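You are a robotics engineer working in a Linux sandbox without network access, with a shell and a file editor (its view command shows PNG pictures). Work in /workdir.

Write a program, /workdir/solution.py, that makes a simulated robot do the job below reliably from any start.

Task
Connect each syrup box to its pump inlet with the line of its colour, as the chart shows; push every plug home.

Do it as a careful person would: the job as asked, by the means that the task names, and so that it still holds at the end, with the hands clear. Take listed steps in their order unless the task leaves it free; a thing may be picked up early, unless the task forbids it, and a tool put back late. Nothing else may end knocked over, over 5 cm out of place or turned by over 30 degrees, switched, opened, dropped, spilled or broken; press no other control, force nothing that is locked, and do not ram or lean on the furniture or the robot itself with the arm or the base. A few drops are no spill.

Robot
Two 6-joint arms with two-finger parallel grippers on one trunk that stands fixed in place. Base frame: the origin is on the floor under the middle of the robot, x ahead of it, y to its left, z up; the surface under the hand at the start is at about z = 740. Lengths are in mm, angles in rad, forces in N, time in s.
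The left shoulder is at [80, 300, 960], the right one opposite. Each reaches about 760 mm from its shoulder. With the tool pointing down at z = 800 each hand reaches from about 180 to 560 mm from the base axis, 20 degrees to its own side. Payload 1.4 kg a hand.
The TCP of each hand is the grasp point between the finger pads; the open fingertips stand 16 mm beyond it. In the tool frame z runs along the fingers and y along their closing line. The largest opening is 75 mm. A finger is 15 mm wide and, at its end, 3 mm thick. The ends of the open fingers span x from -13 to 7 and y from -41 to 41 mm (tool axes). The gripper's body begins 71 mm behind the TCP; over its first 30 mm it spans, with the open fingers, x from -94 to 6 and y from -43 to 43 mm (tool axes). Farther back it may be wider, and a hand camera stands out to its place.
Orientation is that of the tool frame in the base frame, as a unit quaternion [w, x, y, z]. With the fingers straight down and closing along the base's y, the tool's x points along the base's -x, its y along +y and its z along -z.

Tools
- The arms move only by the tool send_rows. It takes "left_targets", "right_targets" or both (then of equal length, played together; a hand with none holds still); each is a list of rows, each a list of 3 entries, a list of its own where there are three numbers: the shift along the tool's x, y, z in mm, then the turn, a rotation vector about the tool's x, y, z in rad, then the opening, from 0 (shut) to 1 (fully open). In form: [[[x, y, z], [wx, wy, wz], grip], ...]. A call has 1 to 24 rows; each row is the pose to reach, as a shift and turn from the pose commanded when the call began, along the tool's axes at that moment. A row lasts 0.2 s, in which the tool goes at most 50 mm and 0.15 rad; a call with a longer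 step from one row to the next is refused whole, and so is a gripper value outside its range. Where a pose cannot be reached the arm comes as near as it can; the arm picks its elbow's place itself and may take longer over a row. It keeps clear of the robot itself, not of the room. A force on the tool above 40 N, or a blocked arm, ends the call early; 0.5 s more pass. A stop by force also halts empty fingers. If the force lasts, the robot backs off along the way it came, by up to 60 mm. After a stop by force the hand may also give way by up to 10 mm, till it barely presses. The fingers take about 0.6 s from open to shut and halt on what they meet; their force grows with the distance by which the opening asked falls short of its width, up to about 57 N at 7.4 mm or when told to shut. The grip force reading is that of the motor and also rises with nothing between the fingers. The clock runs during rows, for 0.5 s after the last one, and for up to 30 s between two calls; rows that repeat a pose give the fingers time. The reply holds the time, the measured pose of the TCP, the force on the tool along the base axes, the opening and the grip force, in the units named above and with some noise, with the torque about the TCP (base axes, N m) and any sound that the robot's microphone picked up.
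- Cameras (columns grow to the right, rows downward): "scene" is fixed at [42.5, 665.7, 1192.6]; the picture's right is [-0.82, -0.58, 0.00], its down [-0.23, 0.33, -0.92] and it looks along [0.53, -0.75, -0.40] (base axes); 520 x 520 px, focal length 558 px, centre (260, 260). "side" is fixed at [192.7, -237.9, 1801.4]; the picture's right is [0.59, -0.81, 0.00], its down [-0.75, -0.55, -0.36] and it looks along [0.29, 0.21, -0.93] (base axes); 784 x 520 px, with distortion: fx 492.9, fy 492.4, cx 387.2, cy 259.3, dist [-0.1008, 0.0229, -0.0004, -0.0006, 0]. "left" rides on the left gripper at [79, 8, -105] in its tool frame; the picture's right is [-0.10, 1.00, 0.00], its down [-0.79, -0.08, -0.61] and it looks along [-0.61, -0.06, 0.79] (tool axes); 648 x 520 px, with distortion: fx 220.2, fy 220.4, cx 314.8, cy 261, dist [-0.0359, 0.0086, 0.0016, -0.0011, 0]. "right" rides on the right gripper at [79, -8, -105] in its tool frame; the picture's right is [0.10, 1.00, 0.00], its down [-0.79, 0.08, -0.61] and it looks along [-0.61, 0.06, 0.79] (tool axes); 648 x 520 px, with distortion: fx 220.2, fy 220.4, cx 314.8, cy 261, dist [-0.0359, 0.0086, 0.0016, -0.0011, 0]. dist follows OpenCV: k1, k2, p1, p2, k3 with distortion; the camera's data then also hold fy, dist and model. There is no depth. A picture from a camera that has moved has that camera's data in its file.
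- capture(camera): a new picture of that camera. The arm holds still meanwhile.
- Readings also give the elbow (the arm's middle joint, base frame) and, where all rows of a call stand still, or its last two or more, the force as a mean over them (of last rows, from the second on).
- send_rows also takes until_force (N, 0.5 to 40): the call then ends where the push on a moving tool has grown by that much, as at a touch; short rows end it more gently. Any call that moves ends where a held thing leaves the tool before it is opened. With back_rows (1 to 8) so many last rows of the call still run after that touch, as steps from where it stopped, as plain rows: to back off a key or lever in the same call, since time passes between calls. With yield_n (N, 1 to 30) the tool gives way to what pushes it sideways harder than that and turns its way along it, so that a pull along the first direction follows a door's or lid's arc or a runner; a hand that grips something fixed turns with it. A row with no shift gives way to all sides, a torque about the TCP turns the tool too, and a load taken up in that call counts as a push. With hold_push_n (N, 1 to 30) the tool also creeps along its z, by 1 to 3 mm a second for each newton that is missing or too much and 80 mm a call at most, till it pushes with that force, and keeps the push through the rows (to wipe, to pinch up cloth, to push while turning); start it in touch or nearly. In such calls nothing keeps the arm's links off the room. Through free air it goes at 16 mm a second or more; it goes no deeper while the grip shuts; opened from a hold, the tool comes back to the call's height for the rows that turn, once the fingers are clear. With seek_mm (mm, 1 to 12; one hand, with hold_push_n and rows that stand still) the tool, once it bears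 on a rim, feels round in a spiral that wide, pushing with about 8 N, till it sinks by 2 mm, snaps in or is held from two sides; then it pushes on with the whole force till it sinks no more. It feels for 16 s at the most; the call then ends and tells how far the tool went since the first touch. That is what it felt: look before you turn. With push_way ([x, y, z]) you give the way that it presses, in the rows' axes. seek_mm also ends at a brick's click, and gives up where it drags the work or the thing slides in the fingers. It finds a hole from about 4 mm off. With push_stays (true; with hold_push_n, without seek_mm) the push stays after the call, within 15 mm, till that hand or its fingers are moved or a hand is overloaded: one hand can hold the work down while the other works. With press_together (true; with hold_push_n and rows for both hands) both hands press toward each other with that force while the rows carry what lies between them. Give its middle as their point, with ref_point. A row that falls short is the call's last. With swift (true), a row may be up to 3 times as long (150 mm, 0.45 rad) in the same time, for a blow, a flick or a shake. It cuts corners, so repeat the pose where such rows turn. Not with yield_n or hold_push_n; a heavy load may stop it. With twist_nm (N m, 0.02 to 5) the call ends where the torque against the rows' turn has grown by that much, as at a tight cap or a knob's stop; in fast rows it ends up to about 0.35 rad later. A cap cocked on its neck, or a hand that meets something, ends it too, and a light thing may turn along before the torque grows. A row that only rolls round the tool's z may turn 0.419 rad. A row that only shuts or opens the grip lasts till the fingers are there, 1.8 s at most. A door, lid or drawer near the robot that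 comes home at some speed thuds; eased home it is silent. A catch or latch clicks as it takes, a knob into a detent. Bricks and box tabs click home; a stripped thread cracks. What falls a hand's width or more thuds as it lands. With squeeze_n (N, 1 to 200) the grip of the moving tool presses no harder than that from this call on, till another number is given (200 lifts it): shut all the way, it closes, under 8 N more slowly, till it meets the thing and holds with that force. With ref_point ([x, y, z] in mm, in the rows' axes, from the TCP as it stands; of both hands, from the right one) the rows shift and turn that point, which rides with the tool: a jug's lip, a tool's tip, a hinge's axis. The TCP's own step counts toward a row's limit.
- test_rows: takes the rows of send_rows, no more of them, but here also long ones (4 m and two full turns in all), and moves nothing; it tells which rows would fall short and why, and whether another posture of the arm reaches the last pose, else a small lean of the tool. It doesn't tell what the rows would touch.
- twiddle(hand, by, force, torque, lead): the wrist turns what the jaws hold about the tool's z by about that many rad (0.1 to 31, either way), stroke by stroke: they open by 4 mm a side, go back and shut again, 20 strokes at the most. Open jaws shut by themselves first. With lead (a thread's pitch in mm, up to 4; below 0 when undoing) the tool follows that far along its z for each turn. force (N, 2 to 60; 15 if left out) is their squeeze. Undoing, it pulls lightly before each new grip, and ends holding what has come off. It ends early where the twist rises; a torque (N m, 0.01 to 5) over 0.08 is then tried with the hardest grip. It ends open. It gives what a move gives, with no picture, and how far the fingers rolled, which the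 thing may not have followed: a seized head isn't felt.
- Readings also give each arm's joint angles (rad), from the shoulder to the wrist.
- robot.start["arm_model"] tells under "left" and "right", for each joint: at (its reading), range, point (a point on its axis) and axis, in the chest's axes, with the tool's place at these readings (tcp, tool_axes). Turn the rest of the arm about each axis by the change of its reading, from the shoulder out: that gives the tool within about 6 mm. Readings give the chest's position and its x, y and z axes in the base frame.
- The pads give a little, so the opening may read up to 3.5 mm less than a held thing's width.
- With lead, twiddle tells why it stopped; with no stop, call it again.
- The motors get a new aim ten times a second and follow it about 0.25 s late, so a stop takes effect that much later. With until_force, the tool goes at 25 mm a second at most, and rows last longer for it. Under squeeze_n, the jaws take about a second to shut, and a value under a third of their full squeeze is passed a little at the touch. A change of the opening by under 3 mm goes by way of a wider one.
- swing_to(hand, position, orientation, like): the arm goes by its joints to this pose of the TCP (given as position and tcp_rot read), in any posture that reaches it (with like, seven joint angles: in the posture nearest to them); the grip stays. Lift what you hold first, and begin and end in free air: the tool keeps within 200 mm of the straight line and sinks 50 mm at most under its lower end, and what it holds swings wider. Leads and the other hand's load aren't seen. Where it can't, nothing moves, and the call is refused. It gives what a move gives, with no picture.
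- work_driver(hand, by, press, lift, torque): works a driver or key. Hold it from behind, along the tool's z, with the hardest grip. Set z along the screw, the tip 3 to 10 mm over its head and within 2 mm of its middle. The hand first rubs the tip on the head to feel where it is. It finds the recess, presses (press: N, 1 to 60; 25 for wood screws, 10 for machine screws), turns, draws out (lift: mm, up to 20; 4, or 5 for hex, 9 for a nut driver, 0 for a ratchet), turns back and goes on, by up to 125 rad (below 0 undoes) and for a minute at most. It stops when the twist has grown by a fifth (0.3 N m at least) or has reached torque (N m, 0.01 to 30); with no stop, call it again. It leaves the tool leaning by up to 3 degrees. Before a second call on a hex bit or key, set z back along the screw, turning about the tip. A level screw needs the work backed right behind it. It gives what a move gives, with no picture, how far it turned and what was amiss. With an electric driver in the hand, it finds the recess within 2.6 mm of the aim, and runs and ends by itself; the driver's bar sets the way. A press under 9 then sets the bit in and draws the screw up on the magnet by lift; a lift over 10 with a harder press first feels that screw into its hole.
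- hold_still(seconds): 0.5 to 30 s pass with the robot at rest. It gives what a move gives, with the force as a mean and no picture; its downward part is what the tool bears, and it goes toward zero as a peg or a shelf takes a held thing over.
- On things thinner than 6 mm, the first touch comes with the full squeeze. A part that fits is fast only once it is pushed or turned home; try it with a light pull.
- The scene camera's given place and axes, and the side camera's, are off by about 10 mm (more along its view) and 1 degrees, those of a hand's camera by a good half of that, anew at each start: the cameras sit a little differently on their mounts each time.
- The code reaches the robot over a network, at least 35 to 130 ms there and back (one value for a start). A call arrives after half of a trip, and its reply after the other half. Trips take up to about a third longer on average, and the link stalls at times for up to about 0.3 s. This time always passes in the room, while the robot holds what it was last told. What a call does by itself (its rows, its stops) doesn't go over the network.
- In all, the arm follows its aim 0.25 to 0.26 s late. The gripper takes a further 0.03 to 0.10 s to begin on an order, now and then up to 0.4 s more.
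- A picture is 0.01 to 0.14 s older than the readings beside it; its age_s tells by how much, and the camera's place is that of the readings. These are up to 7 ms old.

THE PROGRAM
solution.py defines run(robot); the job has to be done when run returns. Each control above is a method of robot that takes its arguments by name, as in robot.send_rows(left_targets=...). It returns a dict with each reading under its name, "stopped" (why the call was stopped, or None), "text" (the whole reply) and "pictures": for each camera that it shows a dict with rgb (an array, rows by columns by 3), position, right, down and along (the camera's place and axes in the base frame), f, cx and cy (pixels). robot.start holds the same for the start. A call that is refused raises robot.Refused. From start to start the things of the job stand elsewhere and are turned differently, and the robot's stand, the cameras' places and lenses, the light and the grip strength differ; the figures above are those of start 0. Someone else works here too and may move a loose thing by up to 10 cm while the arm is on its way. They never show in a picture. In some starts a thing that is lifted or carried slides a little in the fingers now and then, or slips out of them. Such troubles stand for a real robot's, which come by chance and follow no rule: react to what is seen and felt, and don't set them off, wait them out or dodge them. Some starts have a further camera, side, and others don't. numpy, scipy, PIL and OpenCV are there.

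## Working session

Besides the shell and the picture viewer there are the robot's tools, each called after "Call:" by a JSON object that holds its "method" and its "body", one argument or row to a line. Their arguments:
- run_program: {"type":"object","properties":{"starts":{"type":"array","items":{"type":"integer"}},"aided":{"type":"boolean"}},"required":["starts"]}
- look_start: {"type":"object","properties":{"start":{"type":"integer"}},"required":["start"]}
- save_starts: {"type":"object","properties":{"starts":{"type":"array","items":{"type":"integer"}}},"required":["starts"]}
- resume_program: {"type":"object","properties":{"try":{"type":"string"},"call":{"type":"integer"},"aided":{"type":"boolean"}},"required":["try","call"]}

Start 0 reads:
clock: 0.0
left_position: [306.3, 302.3, 1013.7]
left_tcp_rot: [0.001, 0.004, 1.0, 0.0]
left_force: [-0.2, 0.6, 1.1]
left_wrist_torque: [-0.02, -0.04, 0.01]
left_opening: 75.0
left_grip_force: 0.0
left_joint angles: [-0.007, 0.073, 0.0, 1.614, 1.45, 1.571, -0.016]
left_elbow: [98.1, 299.8, 1223.0]
right_position: [301.2, -253.8, 1017.2]
right_tcp_rot: [-0.002, -0.003, 1.0, 0.007]
right_force: [0.4, 0.1, -0.1]
right_wrist_torque: [0.01, -0.03, 0.01]
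right_opening: 75.1
right_grip_force: 0.1
right_joint angles: [0.154, 0.073, 0.0, 1.602, 1.468, 1.557, 0.148]
right_elbow: [97.1, -293.4, 1221.8]
chest position: [0.0, -0.0, 959.9]
chest axes: [[1.0, -0.0004, 0.0], [0.0004, 1.0, 0.0], [0.0, 0.0, 1.0]]
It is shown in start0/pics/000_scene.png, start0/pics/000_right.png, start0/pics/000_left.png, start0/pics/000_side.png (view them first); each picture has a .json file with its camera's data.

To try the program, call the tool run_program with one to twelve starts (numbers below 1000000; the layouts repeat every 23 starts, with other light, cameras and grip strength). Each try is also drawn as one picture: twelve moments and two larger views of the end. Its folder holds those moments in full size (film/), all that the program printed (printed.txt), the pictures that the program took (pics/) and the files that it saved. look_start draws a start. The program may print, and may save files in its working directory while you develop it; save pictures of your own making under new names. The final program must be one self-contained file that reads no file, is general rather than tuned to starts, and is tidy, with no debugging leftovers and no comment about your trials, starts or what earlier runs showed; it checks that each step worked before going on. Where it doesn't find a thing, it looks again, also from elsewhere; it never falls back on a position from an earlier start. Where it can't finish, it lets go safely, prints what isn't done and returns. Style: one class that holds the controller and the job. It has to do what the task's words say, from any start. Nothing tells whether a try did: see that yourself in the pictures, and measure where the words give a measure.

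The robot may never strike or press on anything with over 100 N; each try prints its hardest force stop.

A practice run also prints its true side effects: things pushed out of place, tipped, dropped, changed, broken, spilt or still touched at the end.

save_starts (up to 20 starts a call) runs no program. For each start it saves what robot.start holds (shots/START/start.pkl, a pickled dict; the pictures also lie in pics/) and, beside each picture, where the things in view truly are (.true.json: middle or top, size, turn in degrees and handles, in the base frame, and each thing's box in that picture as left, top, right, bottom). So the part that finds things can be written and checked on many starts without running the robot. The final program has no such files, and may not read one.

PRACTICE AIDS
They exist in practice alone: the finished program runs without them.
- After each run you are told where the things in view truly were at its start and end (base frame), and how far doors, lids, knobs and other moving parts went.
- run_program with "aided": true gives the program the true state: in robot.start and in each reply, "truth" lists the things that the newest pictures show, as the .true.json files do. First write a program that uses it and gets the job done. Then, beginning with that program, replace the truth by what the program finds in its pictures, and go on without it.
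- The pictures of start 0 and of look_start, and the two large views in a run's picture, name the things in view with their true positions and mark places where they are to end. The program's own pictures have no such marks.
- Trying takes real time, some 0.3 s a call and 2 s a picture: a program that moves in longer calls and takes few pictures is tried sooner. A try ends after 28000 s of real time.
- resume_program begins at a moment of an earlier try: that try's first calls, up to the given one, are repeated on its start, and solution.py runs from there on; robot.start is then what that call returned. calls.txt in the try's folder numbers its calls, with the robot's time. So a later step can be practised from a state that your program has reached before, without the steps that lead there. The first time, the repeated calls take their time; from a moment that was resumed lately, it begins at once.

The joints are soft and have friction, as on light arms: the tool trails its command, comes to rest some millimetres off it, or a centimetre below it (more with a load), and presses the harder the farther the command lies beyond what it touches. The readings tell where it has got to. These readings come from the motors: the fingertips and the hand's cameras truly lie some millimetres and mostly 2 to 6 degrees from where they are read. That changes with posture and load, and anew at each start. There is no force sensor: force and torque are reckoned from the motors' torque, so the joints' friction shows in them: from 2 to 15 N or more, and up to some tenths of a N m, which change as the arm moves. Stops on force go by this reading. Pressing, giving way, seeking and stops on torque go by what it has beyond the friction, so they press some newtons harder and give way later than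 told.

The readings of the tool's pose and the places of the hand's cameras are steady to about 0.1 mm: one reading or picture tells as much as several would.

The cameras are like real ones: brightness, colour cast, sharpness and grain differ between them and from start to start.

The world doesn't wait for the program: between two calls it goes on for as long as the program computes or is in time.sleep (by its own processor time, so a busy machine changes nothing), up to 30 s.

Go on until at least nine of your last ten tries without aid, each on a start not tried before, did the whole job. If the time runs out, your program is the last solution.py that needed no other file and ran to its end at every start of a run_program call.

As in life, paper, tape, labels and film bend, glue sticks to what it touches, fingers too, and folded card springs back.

```bash
cd /workdir && ls -laR . | head -50 && cat start0/pics/*.json && nproc && free -g && python3 -c "import cv2, scipy, numpy; print(cv2.__version__, scipy.__version__, numpy.__version__)"; pip list 2>/dev/null
```

```text
.:
total 16
drwxr-xr-x  4 agent agent 4096 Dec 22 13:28 .
drwxr-xr-x 22 root  root  4096 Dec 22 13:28 ..
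drwxr-xr-x  2 agent agent 4096 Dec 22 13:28 pics
drwxr-xr-x  3 agent agent 4096 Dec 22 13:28 start0

./pics:
total 8
drwxr-xr-x 2 agent agent 4096 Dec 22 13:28 .
drwxr-xr-x 4 agent agent 4096 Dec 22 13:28 ..

./start0:
total 12
drwxr-xr-x 3 agent agent 4096 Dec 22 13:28 .
drwxr-xr-x 4 agent agent 4096 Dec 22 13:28 ..
drwxr-xr-x 2 agent agent 4096 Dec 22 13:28 pics

./start0/pics:
total 1792
drwxr-xr-x 2 agent agent   4096 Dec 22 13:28 .
drwxr-xr-x 3 agent agent   4096 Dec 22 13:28 ..
-rw-r--r-- 1 agent agent    276 Jan  1  1970 000_left.json
-rw-r--r-- 1 agent agent 395778 Jan  1  1970 000_left.png
-rw-r--r-- 1 agent agent    276 Jan  1  1970 000_right.json
-rw-r--r-- 1 agent agent 424327 Jan  1  1970 000_right.png
-rw-r--r-- 1 agent agent    195 Jan  1  1970 000_scene.json
-rw-r--r-- 1 agent agent 408904 Jan  1  1970 000_scene.png
-rw-r--r-- 1 agent agent    276 Jan  1  1970 000_side.json
-rw-r--r-- 1 agent agent 575373 Jan  1  1970 000_side.png
{"position": [226.8, 310.5, 1119.0], "right": [0.1068, 0.9942, 0.0008], "down": [0.7853, -0.0849, 0.6133], "along": [0.6098, -0.0649, -0.7899], "f": 220.2, "cx": 314.8, "cy": 261.0, "fy": 220.4, "dist": [-0.0359, 0.0086, 0.0016, -0.0011, 0], "model": "radial", "age_s": 0.092}{"position": [223.5, -262.4, 1121.6], "right": [-0.1025, 0.9947, 0.0148], "down": [0.7894, 0.0722, 0.6096], "along": [0.6053, 0.0742, -0.7925], "f": 220.2, "cx": 314.8, "cy": 261.0, "fy": 220.4, "dist": [-0.0359, 0.0086, 0.0016, -0.0011, 0], "model": "radial", "age_s": 0.117}{"position": [42.5, 665.7, 1192.6], "right": [-0.818, -0.5753, 0.0], "down": [-0.2294, 0.3261, -0.9171], "along": [0.5276, -0.7501, -0.3987], "f": 558.2, "cx": 260.0, "cy": 260.0, "age_s": 0.103}{"position": [192.7, -237.9, 1801.4], "right": [0.5906, -0.807, 0.0], "down": [-0.7532, -0.5513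, -0.3588], "along": [0.2895, 0.2119, -0.9334], "f": 492.9, "cx": 387.2, "cy": 259.3, "fy": 492.4, "dist": [-0.1008, 0.0229, -0.0004, -0.0006, 0], "model": "radial", "age_s": 0.112}2
               total        used        free      shared  buff/cache   available
Mem:               3           0           3           0           0           3
Swap:              0           0           0
4.12.0 1.16.1 2.3.5
```

View /workdir/start0/pics/000_scene.png

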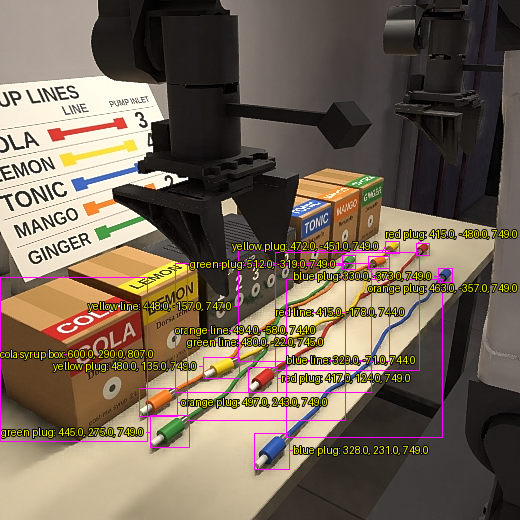

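View /workdir/start0/pics/000_right.png

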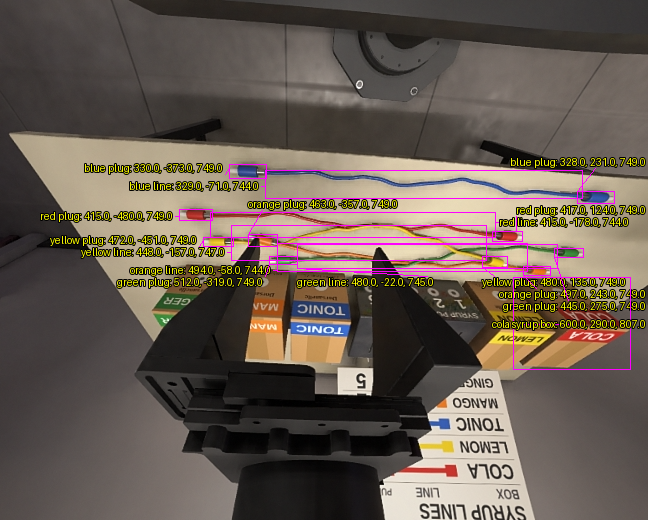

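View /workdir/start0/pics/000_left.png

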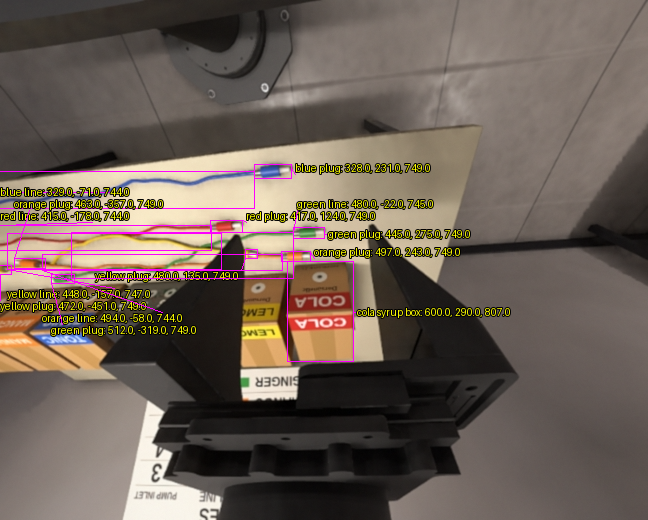

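View /workdir/start0/pics/000_side.png

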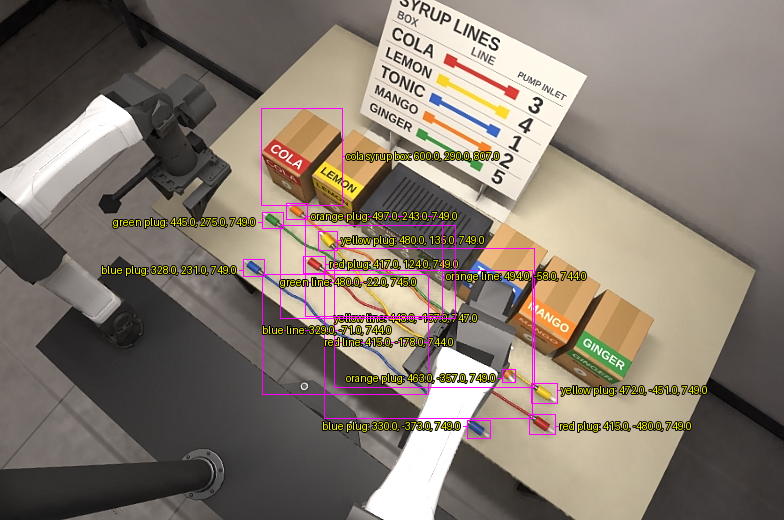

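Call:
{"method": "save_starts", "body": {
  "starts": [0,1,2,3,4,5,6,7,8,9,10,11,12,13,14,15,16,17,18,19]
}}

```text
shots/0: start.pkl, pics/000_scene.true.json, pics/000_right.true.json, pics/000_left.true.json, pics/000_side.true.json
shots/1: start.pkl, pics/000_scene.true.json, pics/000_right.true.json, pics/000_left.true.json, pics/000_side.true.json
shots/2: start.pkl, pics/000_scene.true.json, pics/000_right.true.json, pics/000_left.true.json, pics/000_side.true.json
shots/3: start.pkl, pics/000_scene.true.json, pics/000_right.true.json, pics/000_left.true.json, pics/000_side.true.json
shots/4: start.pkl, pics/000_scene.true.json, pics/000_right.true.json, pics/000_left.true.json, pics/000_side.true.json
shots/5: start.pkl, pics/000_scene.true.json, pics/000_right.true.json, pics/000_left.true.json, pics/000_side.true.json
shots/6: start.pkl, pics/000_scene.true.json, pics/000_right.true.json, pics/000_left.true.json, pics/000_side.true.json
shots/7: start.pkl, pics/000_scene.true.json, pics/000_right.true.json, pics/000_left.true.json, pics/000_side.true.json
shots/8: start.pkl, pics/000_scene.true.json, pics/000_right.true.json, pics/000_left.true.json, pics/000_side.true.json
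shots/9: start.pkl, pics/000_scene.true.json, pics/000_right.true.json, pics/000_left.true.json, pics/000_side.true.json
shots/10: start.pkl, pics/000_scene.true.json, pics/000_right.true.json, pics/000_left.true.json, pics/000_side.true.json
shots/11: start.pkl, pics/000_scene.true.json, pics/000_right.true.json, pics/000_left.true.json, pics/000_side.true.json
shots/12: start.pkl, pics/000_scene.true.json, pics/000_right.true.json, pics/000_left.true.json, pics/000_side.true.json
shots/13: start.pkl, pics/000_scene.true.json, pics/000_right.true.json, pics/000_left.true.json, pics/000_side.true.json
shots/14: start.pkl, pics/000_scene.true.json, pics/000_right.true.json, pics/000_left.true.json, pics/000_side.true.json
shots/15: start.pkl, pics/000_scene.true.json, pics/000_right.true.json, pics/000_left.true.json, pics/000_side.true.json
shots/16: start.pkl, pics/000_scene.true.json, pics/000_right.true.json, pics/000_left.true.json, pics/000_side.true.json
shots/17: start.pkl, pics/000_scene.true.json, pics/000_right.true.json, pics/000_left.true.json, pics/000_side.true.json
shots/18: start.pkl, pics/000_scene.true.json, pics/000_right.true.json, pics/000_left.true.json, pics/000_side.true.json
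shots/19: start.pkl, pics/000_scene.true.json, pics/000_right.true.json, pics/000_left.true.json, pics/000_side.true.json
```

```bash
cd /workdir && ls shots/0 shots/0/pics && cat shots/0/pics/000_side.true.json && python3 -c "
import pickle
s=pickle.load(open('shots/0/start.pkl','rb'))
for k,v in s.items():
    if k=='pictures':
        for c,p in v.items():
            print(c,{a:(b if a!='rgb' else b.shape) for a,b in p.items()})
    else: print(k,repr(v))
"
```

```text
shots/0:
pics
start.pkl

shots/0/pics:
000_left.json
000_left.png
000_left.true.json
000_right.json
000_right.png
000_right.true.json
000_scene.json
000_scene.png
000_scene.true.json
000_side.json
000_side.png
000_side.true.json
{"time_s": 0.0, "things": [{"name": "red line", "centre": [415.0, -178.0, 744.0], "corners": [[415.0, -453.0, 749.0], [415.0, -453.0, 749.0], [417.0, 97.0, 749.0], [417.0, 97.0, 749.0]], "top_z": 749.0, "box": [324, 270, 532, 418]}, {"name": "red plug", "centre": [417.0, 124.0, 749.0], "size": [18.0, 18.0, 58.0], "yaw": 179.0, "tilt": 90, "foot_top_z": [739.0, 759.0], "box": [303, 256, 325, 273]}, {"name": "red plug", "centre": [415.0, -480.0, 749.0], "size": [18.0, 18.0, 58.0], "yaw": 0.0, "tilt": 90, "foot_top_z": [739.0, 759.0], "box": [529, 414, 555, 434]}, {"name": "yellow line", "centre": [448.0, -157.0, 747.0], "corners": [[472.0, -424.0, 749.0], [472.0, -424.0, 749.0], [475.0, 109.0, 749.0], [475.0, 109.0, 749.0]], "top_z": 751.0, "box": [334, 248, 534, 387]}, {"name": "yellow plug", "centre": [480.0, 135.0, 749.0], "size": [18.0, 18.0, 58.0], "yaw": -13.0, "tilt": 90, "foot_top_z": [737.0, 761.0], "box": [318, 231, 337, 250]}, {"name": "yellow plug", "centre": [472.0, -451.0, 749.0], "size": [18.0, 18.0, 58.0], "yaw": -180.0, "tilt": 90, "foot_top_z": [739.0, 759.0],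 "box": [531, 383, 557, 403]}, {"name": "blue line", "centre": [329.0, -71.0, 744.0], "corners": [[330.0, -346.0, 749.0], [330.0, -346.0, 749.0], [328.0, 204.0, 749.0], [328.0, 204.0, 749.0]], "top_z": 749.0, "box": [262, 274, 428, 394]}, {"name": "blue plug", "centre": [328.0, 231.0, 749.0], "size": [18.0, 18.0, 58.0], "yaw": 8.0, "tilt": 90, "foot_top_z": [740.0, 758.0], "box": [243, 259, 264, 276]}, {"name": "blue plug", "centre": [330.0, -373.0, 749.0], "size": [18.0, 18.0, 58.0], "yaw": 3.0, "tilt": 90, "foot_top_z": [740.0, 758.0], "box": [467, 420, 490, 438]}, {"name": "orange line", "centre": [494.0, -58.0, 744.0], "corners": [[469.0, -331.0, 750.0], [496.0, 216.0, 749.0], [496.0, 216.0, 749.0], [469.0, -331.0, 750.0]], "top_z": 750.0, "box": [305, 216, 442, 316]}, {"name": "orange plug", "centre": [497.0, 243.0, 749.0], "size": [18.0, 18.0, 58.0], "yaw": 2.0, "tilt": 90, "foot_top_z": [740.0, 758.0], "box": [286, 203, 307, 219]}, {"name": "orange plug", "centre": [463.0, -357.0, 749.0], "size": [18.0, 18.0, 58.0], "yaw": -26.0, "tilt": 89, "foot_top_z": [739.0, 759.0], "box": [502, 369, 515, 382]}, {"name": "green line", "centre": [480.0, -22.0, 745.0], "corners": [[509.0, -293.0, 749.0], [509.0, -293.0, 749.0], [444.0, 248.0, 749.0], [444.0, 248.0, 749.0]], "top_z": 749.0, "box": [280, 225, 455, 318]}, {"name": "green plug", "centre": [445.0, 275.0, 749.0], "size": [18.0, 18.0, 58.0], "yaw": -1.0, "tilt": 90, "foot_top_z": [739.0, 759.0], "box": [262, 212, 283, 228]}, {"name": "green plug", "centre": [512.0, -319.0, 749.0], "size": [18.0, 18.0, 58.0], "yaw": -174.0, "tilt": 90, "foot_top_z": [739.0, 759.0]}, {"name": "cola syrup box", "centre": [600.0, 290.0, 807.0], "size": [110.0, 150.0, 135.0], "yaw": -90.0, "tilt": 0, "foot_top_z": [740.0, 875.0], "box": [261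, 108, 342, 205]}]}stopped None
text 'clock: 0.0\nleft_position: [306.3, 302.3, 1013.7]\nleft_tcp_rot: [0.001, 0.004, 1.0, 0.0]\nleft_force: [-0.2, 0.6, 1.1]\nleft_wrist_torque: [-0.02, -0.04, 0.01]\nleft_opening: 75.0\nleft_grip_force: 0.0\nleft_joint angles: [-0.007, 0.073, 0.0, 1.614, 1.45, 1.571, -0.016]\nleft_elbow: [98.1, 299.8, 1223.0]\nright_position: [301.2, -253.8, 1017.2]\nright_tcp_rot: [-0.002, -0.003, 1.0, 0.007]\nright_force: [0.4, 0.1, -0.1]\nright_wrist_torque: [0.01, -0.03, 0.01]\nright_opening: 75.1\nright_grip_force: 0.1\nright_joint angles: [0.154, 0.073, 0.0, 1.602, 1.468, 1.557, 0.148]\nright_elbow: [97.1, -293.4, 1221.8]\nchest position: [0.0, -0.0, 959.9]\nchest axes: [[1.0, -0.0004, 0.0], [0.0004, 1.0, 0.0], [0.0, 0.0, 1.0]]'
clock 0.0
left_position [306.3, 302.3, 1013.7]
left_tcp_rot [0.001, 0.004, 1.0, 0.0]
left_force [-0.2, 0.6, 1.1]
left_wrist_torque [-0.02, -0.04, 0.01]
left_opening 75.0
left_grip_force 0.0
left_joint angles [-0.007, 0.073, 0.0, 1.614, 1.45, 1.571, -0.016]
left_elbow [98.1, 299.8, 1223.0]
right_position [301.2, -253.8, 1017.2]
right_tcp_rot [-0.002, -0.003, 1.0, 0.007]
right_force [0.4, 0.1, -0.1]
right_wrist_torque [0.01, -0.03, 0.01]
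right_opening 75.1
right_grip_force 0.1
right_joint angles [0.154, 0.073, 0.0, 1.602, 1.468, 1.557, 0.148]
right_elbow [97.1, -293.4, 1221.8]
chest position [0.0, -0.0, 959.9]
chest axes [[1.0, -0.0004, 0.0], [0.0004, 1.0, 0.0], [0.0, 0.0, 1.0]]
scene {'position': array([  42.5,  665.7, 1192.6]), 'right': array([-0.818 , -0.5753,  0.    ]), 'down': array([-0.2294,  0.3261, -0.9171]), 'along': array([ 0.5276, -0.7501, -0.3987]), 'f': 558.2, 'cx': 260.0, 'cy': 260.0, 'age_s': 0.103, 'rgb': (520, 520, 3)}
right {'position': array([ 223.5, -262.4, 1121.6]), 'right': array([-0.1025,  0.9947,  0.0148]), 'down': array([0.7894, 0.0722, 0.6096]), 'along': array([ 0.6053,  0.0742, -0.7925]), 'f': 220.2, 'cx': 314.8, 'cy': 261.0, 'fy': 220.4, 'dist': array([-0.0359,  0.0086,  0.0016, -0.0011,  0.    ]), 'model': 'radial', 'age_s': 0.117, 'rgb': (520, 648, 3)}
left {'position': array([ 226.8,  310.5, 1119. ]), 'right': array([1.068e-01, 9.942e-01, 8.000e-04]), 'down': array([ 0.7853, -0.0849,  0.6133]), 'along': array([ 0.6098, -0.0649, -0.7899]), 'f': 220.2, 'cx': 314.8, 'cy': 261.0, 'fy': 220.4, 'dist': array([-0.0359,  0.0086,  0.0016, -0.0011,  0.    ]), 'model': 'radial', 'age_s': 0.092, 'rgb': (520, 648, 3)}
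side {'position': array([ 192.7, -237.9, 1801.4]), 'right': array([ 0.5906, -0.807 ,  0.    ]), 'down': array([-0.7532, -0.5513, -0.3588]), 'along': array([ 0.2895,  0.2119, -0.9334]), 'f': 492.9, 'cx': 387.2, 'cy': 259.3, 'fy': 492.4, 'dist': array([-0.1008,  0.0229, -0.0004, -0.0006,  0.    ]), 'model': 'radial', 'age_s': 0.112, 'rgb': (520, 784, 3)}
arm_model {'left': {'at': [-0.00733, 0.07313, 0.0, 1.61495, 1.45107, 1.57027, -0.01571], 'range': [[-2.58309, 3.01942], [-1.53589, 2.05949], [0.0, 0.0], [0.03491, 3.05433], [-1.53589, 1.53589], [0.03491, 3.10669], [-2.05949, 2.05949]], 'point': [[60.0, 300.0, -40.9], [80.0, 300.1, 0.0], [80.0, 300.1, 0.0], [99.3, 300.3, 263.3], [349.6, 302.1, 294.2], [389.3, 302.4, 220.3], [349.9, 302.1, 184.9]], 'axis': [[0.0, 0.0, -1.0], [-0.0074, 1.0, 0.0], [0.0, 0.0, 0.0], [-0.0074, 1.0, 0.0], [-0.0074, 1.0, 0.0], [1.0, 0.0074, 0.0023], [-0.0024, 0.0005, 1.0]], 'slides': [False, False, False, False, False, False, False], 'tcp': [306.2, 302.4, 53.8], 'tool_axes': [[-1.0, 0.0084, -0.0024], [0.0084, 1.0, -0.0005], [0.0024, -0.0005, -1.0]]}, 'right': {'at': [0.15376, 0.07383, 0.0, 1.60204, 1.4673, 1.55701, 0.14765], 'range': [[-2.58309, 3.01942], [-1.53589, 2.05949], [0.0, 0.0], [0.03491, 3.05433], [-1.53589, 1.53589], [0.03491, 3.10669], [-2.05949, 2.05949]], 'point': [[60.0, -300.0, -40.9], [79.8, -296.9, 0.0], [79.8, -296.9, 0.0], [99.0, -293.9, 263.3], [346.0, -255.6, 297.3], [384.9, -249.6, 223.2], [345.8, -255.2, 188.0]], 'axis': [[0.0, 0.0, 1.0], [-0.1532, 0.9882, 0.0], [0.0, 0.0, 0.0], [-0.1532, 0.9882, 0.0], [-0.1532, 0.9882, 0.0], [-0.9882, -0.1532, 0.0015], [-0.0036, 0.0134, -0.9999]], 'slides': [False, False, False, False, False, False, False], 'tcp': [301.3, -253.7, 57.1], 'tool_axes': [[-1.0, -0.0062, 0.0035], [-0.0061, 0.9999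, 0.0134], [-0.0036, 0.0134, -0.9999]]}}
```

```bash
cd /workdir && mkdir -p tmp && cat > mont.py <<'E'
import cv2, numpy as np, sys
def mont(files,out,cols,scale=1.0,rot=False,lab=None):
    ims=[]
    for i,f in enumerate(files):
        im=cv2.imread(f) if isinstance(f,str) else f
        if rot: im=im[::-1,::-1].copy()
        im=cv2.resize(im,None,fx=scale,fy=scale,interpolation=cv2.INTER_AREA if scale<1 else cv2.INTER_CUBIC)
        t=lab[i] if lab else (f[-32:] if isinstance(f,str) else str(i))
        cv2.putText(im,t,(3,14),0,0.45,(0,0,0),3);cv2.putText(im,t,(3,14),0,0.45,(0,255,255),1)
        ims.append(im)
    h=max(i.shape[0] for i in ims);w=max(i.shape[1] for i in ims)
    rows=(len(ims)+cols-1)//cols
    M=np.zeros((rows*h,cols*w,3),np.uint8)
    for k,i in enumerate(ims): M[k//cols*h:k//cols*h+i.shape[0],k%cols*w:k%cols*w+i.shape[1]]=i
    cv2.imwrite(out,M)
if __name__=='__main__':
    mont(sys.argv[5:],sys.argv[1],int(sys.argv[2]),float(sys.argv[3]),sys.argv[4]=='r')
E
python3 mont.py tmp/a.jpg 4 0.62 n shots/{0,1,2,3,4,5,6,7,8,9,10,11}/pics/000_side.png; python3 mont.py tmp/b.jpg 4 0.8 n shots/{0,1,2,3,4,5,6,7,8,9,10,11}/pics/000_scene.png
python3 -c "
import json,pickle
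for i in range(20):
    s=pickle.load(open(f'shots/{i}/start.pkl','rb'))
    print(i,s['left_position'],s['right_position'],s['chest position'],s['scene'] if 0 else '', s['pictures']['scene']['position'], s['pictures']['left']['f'],s['pictures']['left']['rgb'].shape)
    th={}
    for c in ['scene','side','left','right']:
        for t in json.load(open(f'shots/{i}/pics/000_{c}.true.json'))['things']:
            th[(t['name'],tuple(t.get('centre',t.get('top'))))]=t
    print('   ',[(k[0],[int(v) for v in k[1]],t.get('yaw')) for k,t in th.items() if 'line' not in k[0] and 'plug' not in k[0]])
    print('   ',' '.join('%s(%d,%d,%d)'%(k[0][0],*k[1]) for k,t in sorted(th.items()) if  'plug' in k[0]))
"
```

```text
0 [306.3, 302.3, 1013.7] [301.2, -253.8, 1017.2] [0.0, -0.0, 959.9]  [  42.5  665.7 1192.6] 220.2 (520, 648, 3)
    [('cola syrup box', [600, 290, 807], -90.0)]
    b(328,231,749) b(330,-373,749) g(445,275,749) g(512,-319,749) o(463,-357,749) o(497,243,749) r(415,-480,749) r(417,124,749) y(472,-451,749) y(480,135,749)
1 [303.7, 252.1, 1018.8] [397.7, -300.2, 883.4] [-0.1, -0.0, 960.1]  [ -65.3  889.  1089.4] 220.2 (520, 648, 3)
    [('ginger syrup box', [617, -295, 807], -91.0)]
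    b(324,440,749) b(338,-164,749) g(398,429,749) g(528,-144,749) o(417,535,749) o(446,-69,749) r(383,-270,749) r(420,324,749) y(492,418,749) y(498,-186,749)
2 [276.8, 442.6, 1013.7] [249.1, -483.9, 1018.1] [-0.1, 0.0, 960.0]  [ 427.6  757.  1487.7] 220.2 (520, 648, 3)
    [('cola syrup box', [605, 343, 807], -86.0)]
    b(335,-367,749) b(336,237,749) g(372,204,749) g(441,-391,749) o(435,-236,749) o(447,368,749) r(395,-420,749) r(417,175,749) y(497,266,749) y(508,-338,749)
3 [268.1, 55.1, 1017.9] [220.6, -494.5, 1015.1] [-0.0, -0.2, 959.8]  [ 127.6  590.8 1407.9] 220.2 (520, 648, 3)
    [('syrup pump unit', [620, -38, 800], -90.0)]
    b(356,84,749) b(377,-520,749) g(397,236,749) g(527,-329,749) o(447,-390,749) o(451,214,749) r(411,118,749) r(432,-485,749) y(497,190,749) y(502,-414,749)
4 [279.9, 441.9, 1015.3] [299.9, -143.6, 1017.8] [0.1, -0.1, 959.9]  [ -31.5 -745.9 1325. ] 220.2 (520, 648, 3)
    [('cola syrup box', [541, 353, 807], -81.0)]
    b(271,-362,749) b(286,242,749) g(344,-356,749) g(348,248,749) o(403,-326,749) o(403,278,749) r(369,165,749) r(383,-439,749) y(433,189,749) y(452,-415,749)
5 [258.0, 91.1, 1018.4] [285.1, -175.7, 1017.5] [-0.1, -0.1, 960.0]  [ 224.9  687.2 1405.5] 220.2 (520, 648, 3)
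    [('tonic syrup box', [570, -185, 807], -90.0)]
    b(280,262,749) b(287,-342,749) g(331,311,749) g(337,-293,749) o(399,309,749) o(413,-295,749) r(366,138,749) r(426,-463,749) y(438,232,749) y(446,-372,749)
6 [301.7, 136.2, 1019.2] [302.9, -139.8, 1018.0] [-0.0, -0.1, 960.1]  [  -93.6 -1111.6  1417.2] 220.2 (520, 648, 3)
    [('tonic syrup box', [570, -135, 807], -90.0)]
    b(273,-412,749) b(292,192,749) g(316,-271,749) g(318,333,749) o(394,-282,749) o(398,322,749) r(368,231,749) r(369,-373,749) y(444,-282,749) y(459,322,749)
7 [290.2, 268.6, 1017.2] [397.0, -300.3, 882.9] [0.2, 0.0, 960.0]  [ 188.8  953.8 1244.5] 220.2 (520, 648, 3)
    [('ginger syrup box', [561, -299, 807], -100.0)]
    b(274,328,749) b(313,-275,749) g(288,449,749) g(321,-155,749) o(403,412,749) o(407,-192,749) r(368,-217,749) r(368,387,749) y(434,-92,749) y(465,511,749)
8 [268.1, 55.1, 1019.2] [316.7, -280.1, 1016.8] [-0.1, -0.2, 959.8]  [   59.3 -1185.9  1413.2] 220.2 (520, 648, 3)
    [('tonic syrup box', [570, -235, 807], -90.0)]
    b(270,-430,749) b(282,174,749) g(317,-405,749) g(320,199,749) o(414,-286,749) o(423,318,749) r(368,-417,749) r(368,187,749) y(440,175,749) y(443,-429,749)
9 [254.8, 99.1, 1017.7] [302.5, -137.9, 1017.5] [0.0, -0.1, 960.0]  [  177.8 -1105.4  1569.2] 220.2 (520, 648, 3)
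    [('tonic syrup box', [620, -185, 807], -90.0)]
    b(323,-322,749) b(345,281,749) g(367,-419,749) g(367,185,749) o(460,338,749) o(517,-263,749) r(410,152,749) r(498,-444,749) y(453,-393,749) y(521,207,749)
10 [306.2, 300.2, 1014.0] [280.1, -184.9, 1017.8] [-0.0, -0.1, 959.9]  [ 295.9 -900.4 1385.2] 220.2 (520, 648, 3)
    [('cola syrup box', [548, 289, 807], -91.0)]
    b(274,-473,749) b(289,131,749) g(333,86,749) g(417,-509,749) o(409,-366,749) o(413,238,749) r(368,-417,749) r(368,186,749) y(452,186,749) y(453,-418,749)
11 [257.4, 93.9, 1018.3] [280.1, -179.4, 1018.4] [0.2, 0.0, 960.1]  [  89.7 1163.8 1153.6] 220.2 (520, 648, 3)
    [('tonic syrup box', [570, -185, 807], -90.0)]
    b(271,287,749) b(272,-317,749) g(310,298,749) g(314,-306,749) o(389,326,749) o(404,-278,749) r(368,-367,749) r(368,237,749) y(420,193,749) y(429,-411,749)
12 [268.6, 52.0, 1018.4] [319.8, -230.3, 1017.4] [0.1, -0.3, 960.0]  [ 192.4 -880.2 1382.9] 220.2 (520, 648, 3)
    [('tonic syrup box', [570, -235, 807], -90.0)]
    b(296,-495,749) b(301,109,749) g(315,-408,749) g(343,196,749) o(384,199,749) o(396,-387,749) r(361,-292,749) r(442,304,749) y(454,114,749) y(461,-490,749)
13 [255.9, 99.4, 1019.1] [296.2, -164.7, 1023.1] [-0.1, 0.1, 960.0]  [ 251.   725.1 1379.4] 220.2 (520, 648, 3)
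    [('tonic syrup box', [570, -185, 807], -90.0)]
    b(295,-367,749) b(295,237,749) g(327,-268,749) g(327,336,749) o(399,-271,749) o(452,330,749) r(368,-367,749) r(368,237,749) y(457,190,749) y(461,-414,749)
14 [261.4, 70.8, 1019.7] [276.4, -186.5, 1016.8] [-0.0, -0.0, 960.1]  [ 221.2  756.4 1089.1] 220.2 (520, 648, 3)
    [('tonic syrup box', [620, -235, 807], -90.0)]
    b(337,-398,749) b(343,206,749) g(379,-294,749) g(452,267,749) o(393,282,749) o(447,-281,749) r(416,-415,749) r(430,177,749) y(501,173,749) y(503,-432,749)
15 [296.1, 150.8, 1017.8] [284.0, -431.5, 1014.3] [-0.1, -0.1, 959.9]  [ 327.   273.  1845.5] 220.2 (520, 648, 3)
    [('syrup pump unit', [570, 112, 800], -90.0)]
    b(294,-151,749) b(395,441,749) g(278,346,749) g(327,-255,749) o(453,397,749) o(484,-205,749) r(303,440,749) r(364,-156,749) y(449,-340,749) y(468,260,749)
16 [302.7, 142.9, 1017.7] [262.5, -64.6, 1018.0] [0.0, -0.1, 960.2]  [ 104.8 1220.7 1296.5] 220.2 (520, 648, 3)
    [('syrup pump unit', [620, 112, 800], -90.0)]
    b(345,368,749) b(346,-236,749) g(382,-237,749) g(383,367,749) o(405,461,749) o(443,-139,749) r(418,-267,749) r(482,325,749) y(489,-210,749) y(498,394,749)
17 [302.0, 141.5, 1018.2] [258.9, -86.9, 1017.3] [0.0, 0.1, 959.8]  [   3.8  808.7 1089.6] 220.2 (520, 648, 3)
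    [('syrup pump unit', [620, 112, 800], -90.0)]
    b(321,306,749) b(338,-298,749) g(356,414,749) g(390,-189,749) o(443,425,749) o(465,-179,749) r(418,-267,749) r(418,337,749) y(487,-262,749) y(487,342,749)
18 [258.9, 90.2, 1019.2] [275.6, -186.5, 1017.6] [0.1, -0.0, 960.1]  [ 128.9  616.  1511.5] 220.2 (520, 648, 3)
    [('tonic syrup box', [570, -185, 807], -90.0)]
    b(280,-366,749) b(293,238,749) g(341,-326,749) g(387,274,749) o(429,351,749) o(438,-249,749) r(357,178,750) r(395,-423,749) y(443,-406,749) y(460,198,749)
19 [252.5, 102.2, 1017.3] [248.9, -482.4, 1014.5] [0.2, -0.0, 959.9]  [ 220.2  700.2 1385.7] 220.2 (520, 648, 3)
    [('ginger syrup box', [620, -435, 807], -90.0)]
    b(345,-367,749) b(345,237,749) g(391,-350,749) g(408,254,749) o(471,310,749) o(517,-290,749) r(420,105,749) r(512,-492,749) y(486,237,749) y(518,-363,749)
```

View /workdir/tmp/a.jpg

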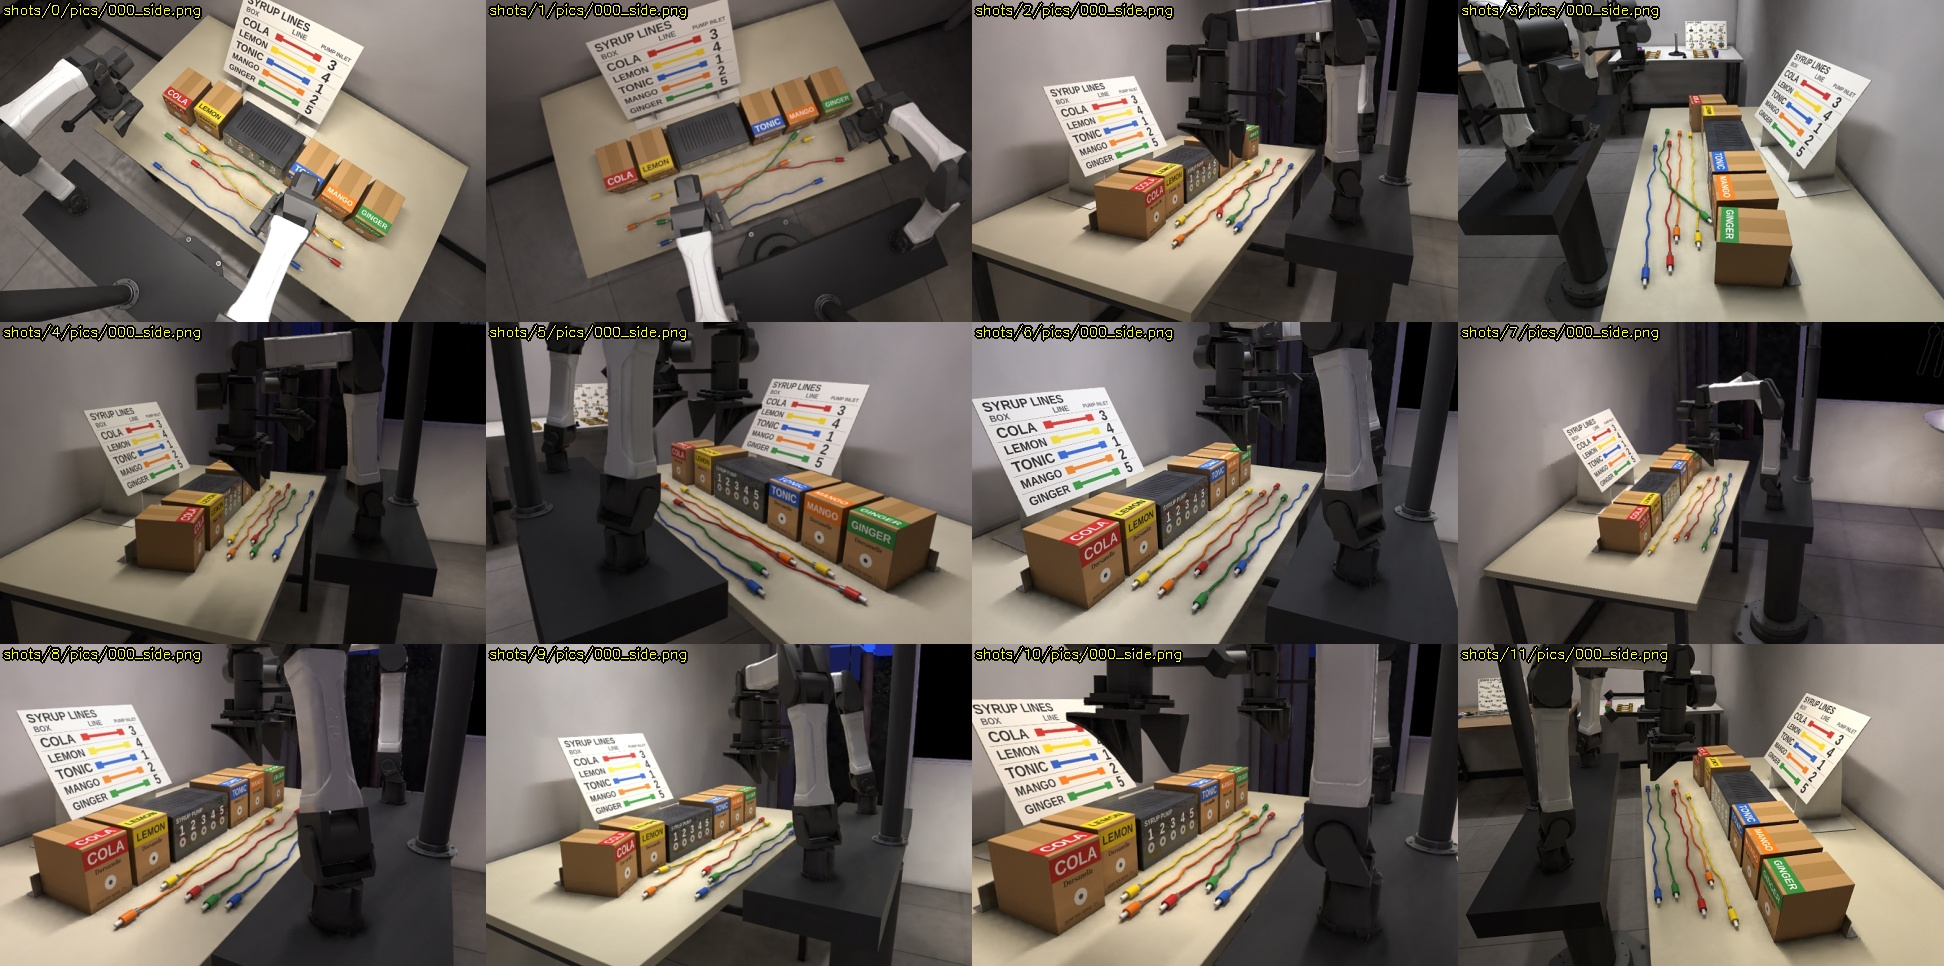

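View /workdir/tmp/b.jpg

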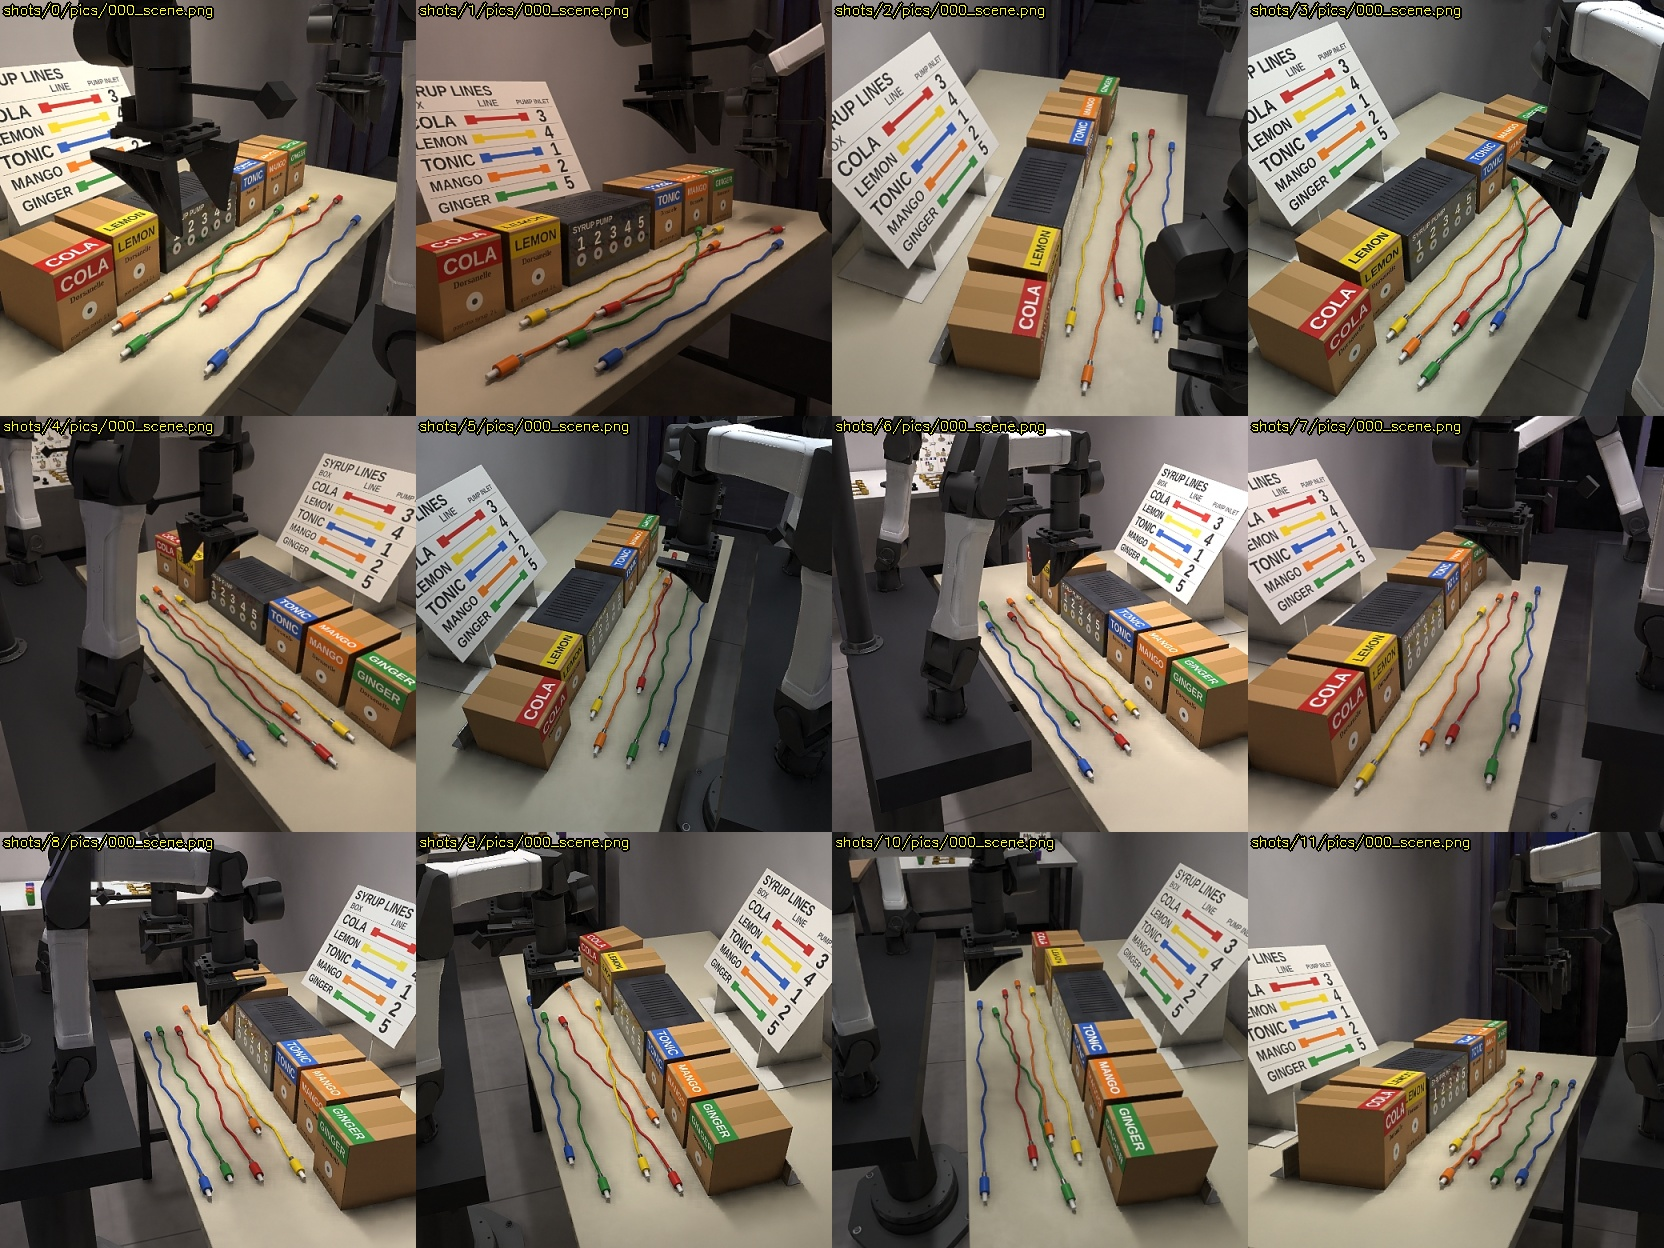

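```bash
cd /workdir && python3 -c "
import cv2
from mont import mont
a=cv2.imread('shots/0/pics/000_scene.png')[20:320,80:380]
b=cv2.imread('shots/1/pics/000_scene.png')[0:300,220:520]
c=cv2.imread('shots/1/pics/000_scene.png')[220:520,20:320]
d=cv2.imread('shots/10/pics/000_side.png')[0:300,120:420]
e=cv2.imread('shots/10/pics/000_side.png')[200:500,150:450]
f=cv2.imread('shots/2/pics/000_side.png')[0:300,250:550]
mont([a,b,c,d,e,f],'tmp/a.jpg',3,2.0)
"; python3 mont.py tmp/b.jpg 3 0.9 r shots/{1,5,9}/pics/000_left.png shots/{1,5,9}/pics/000_right.png
```

```text
(no output)
```

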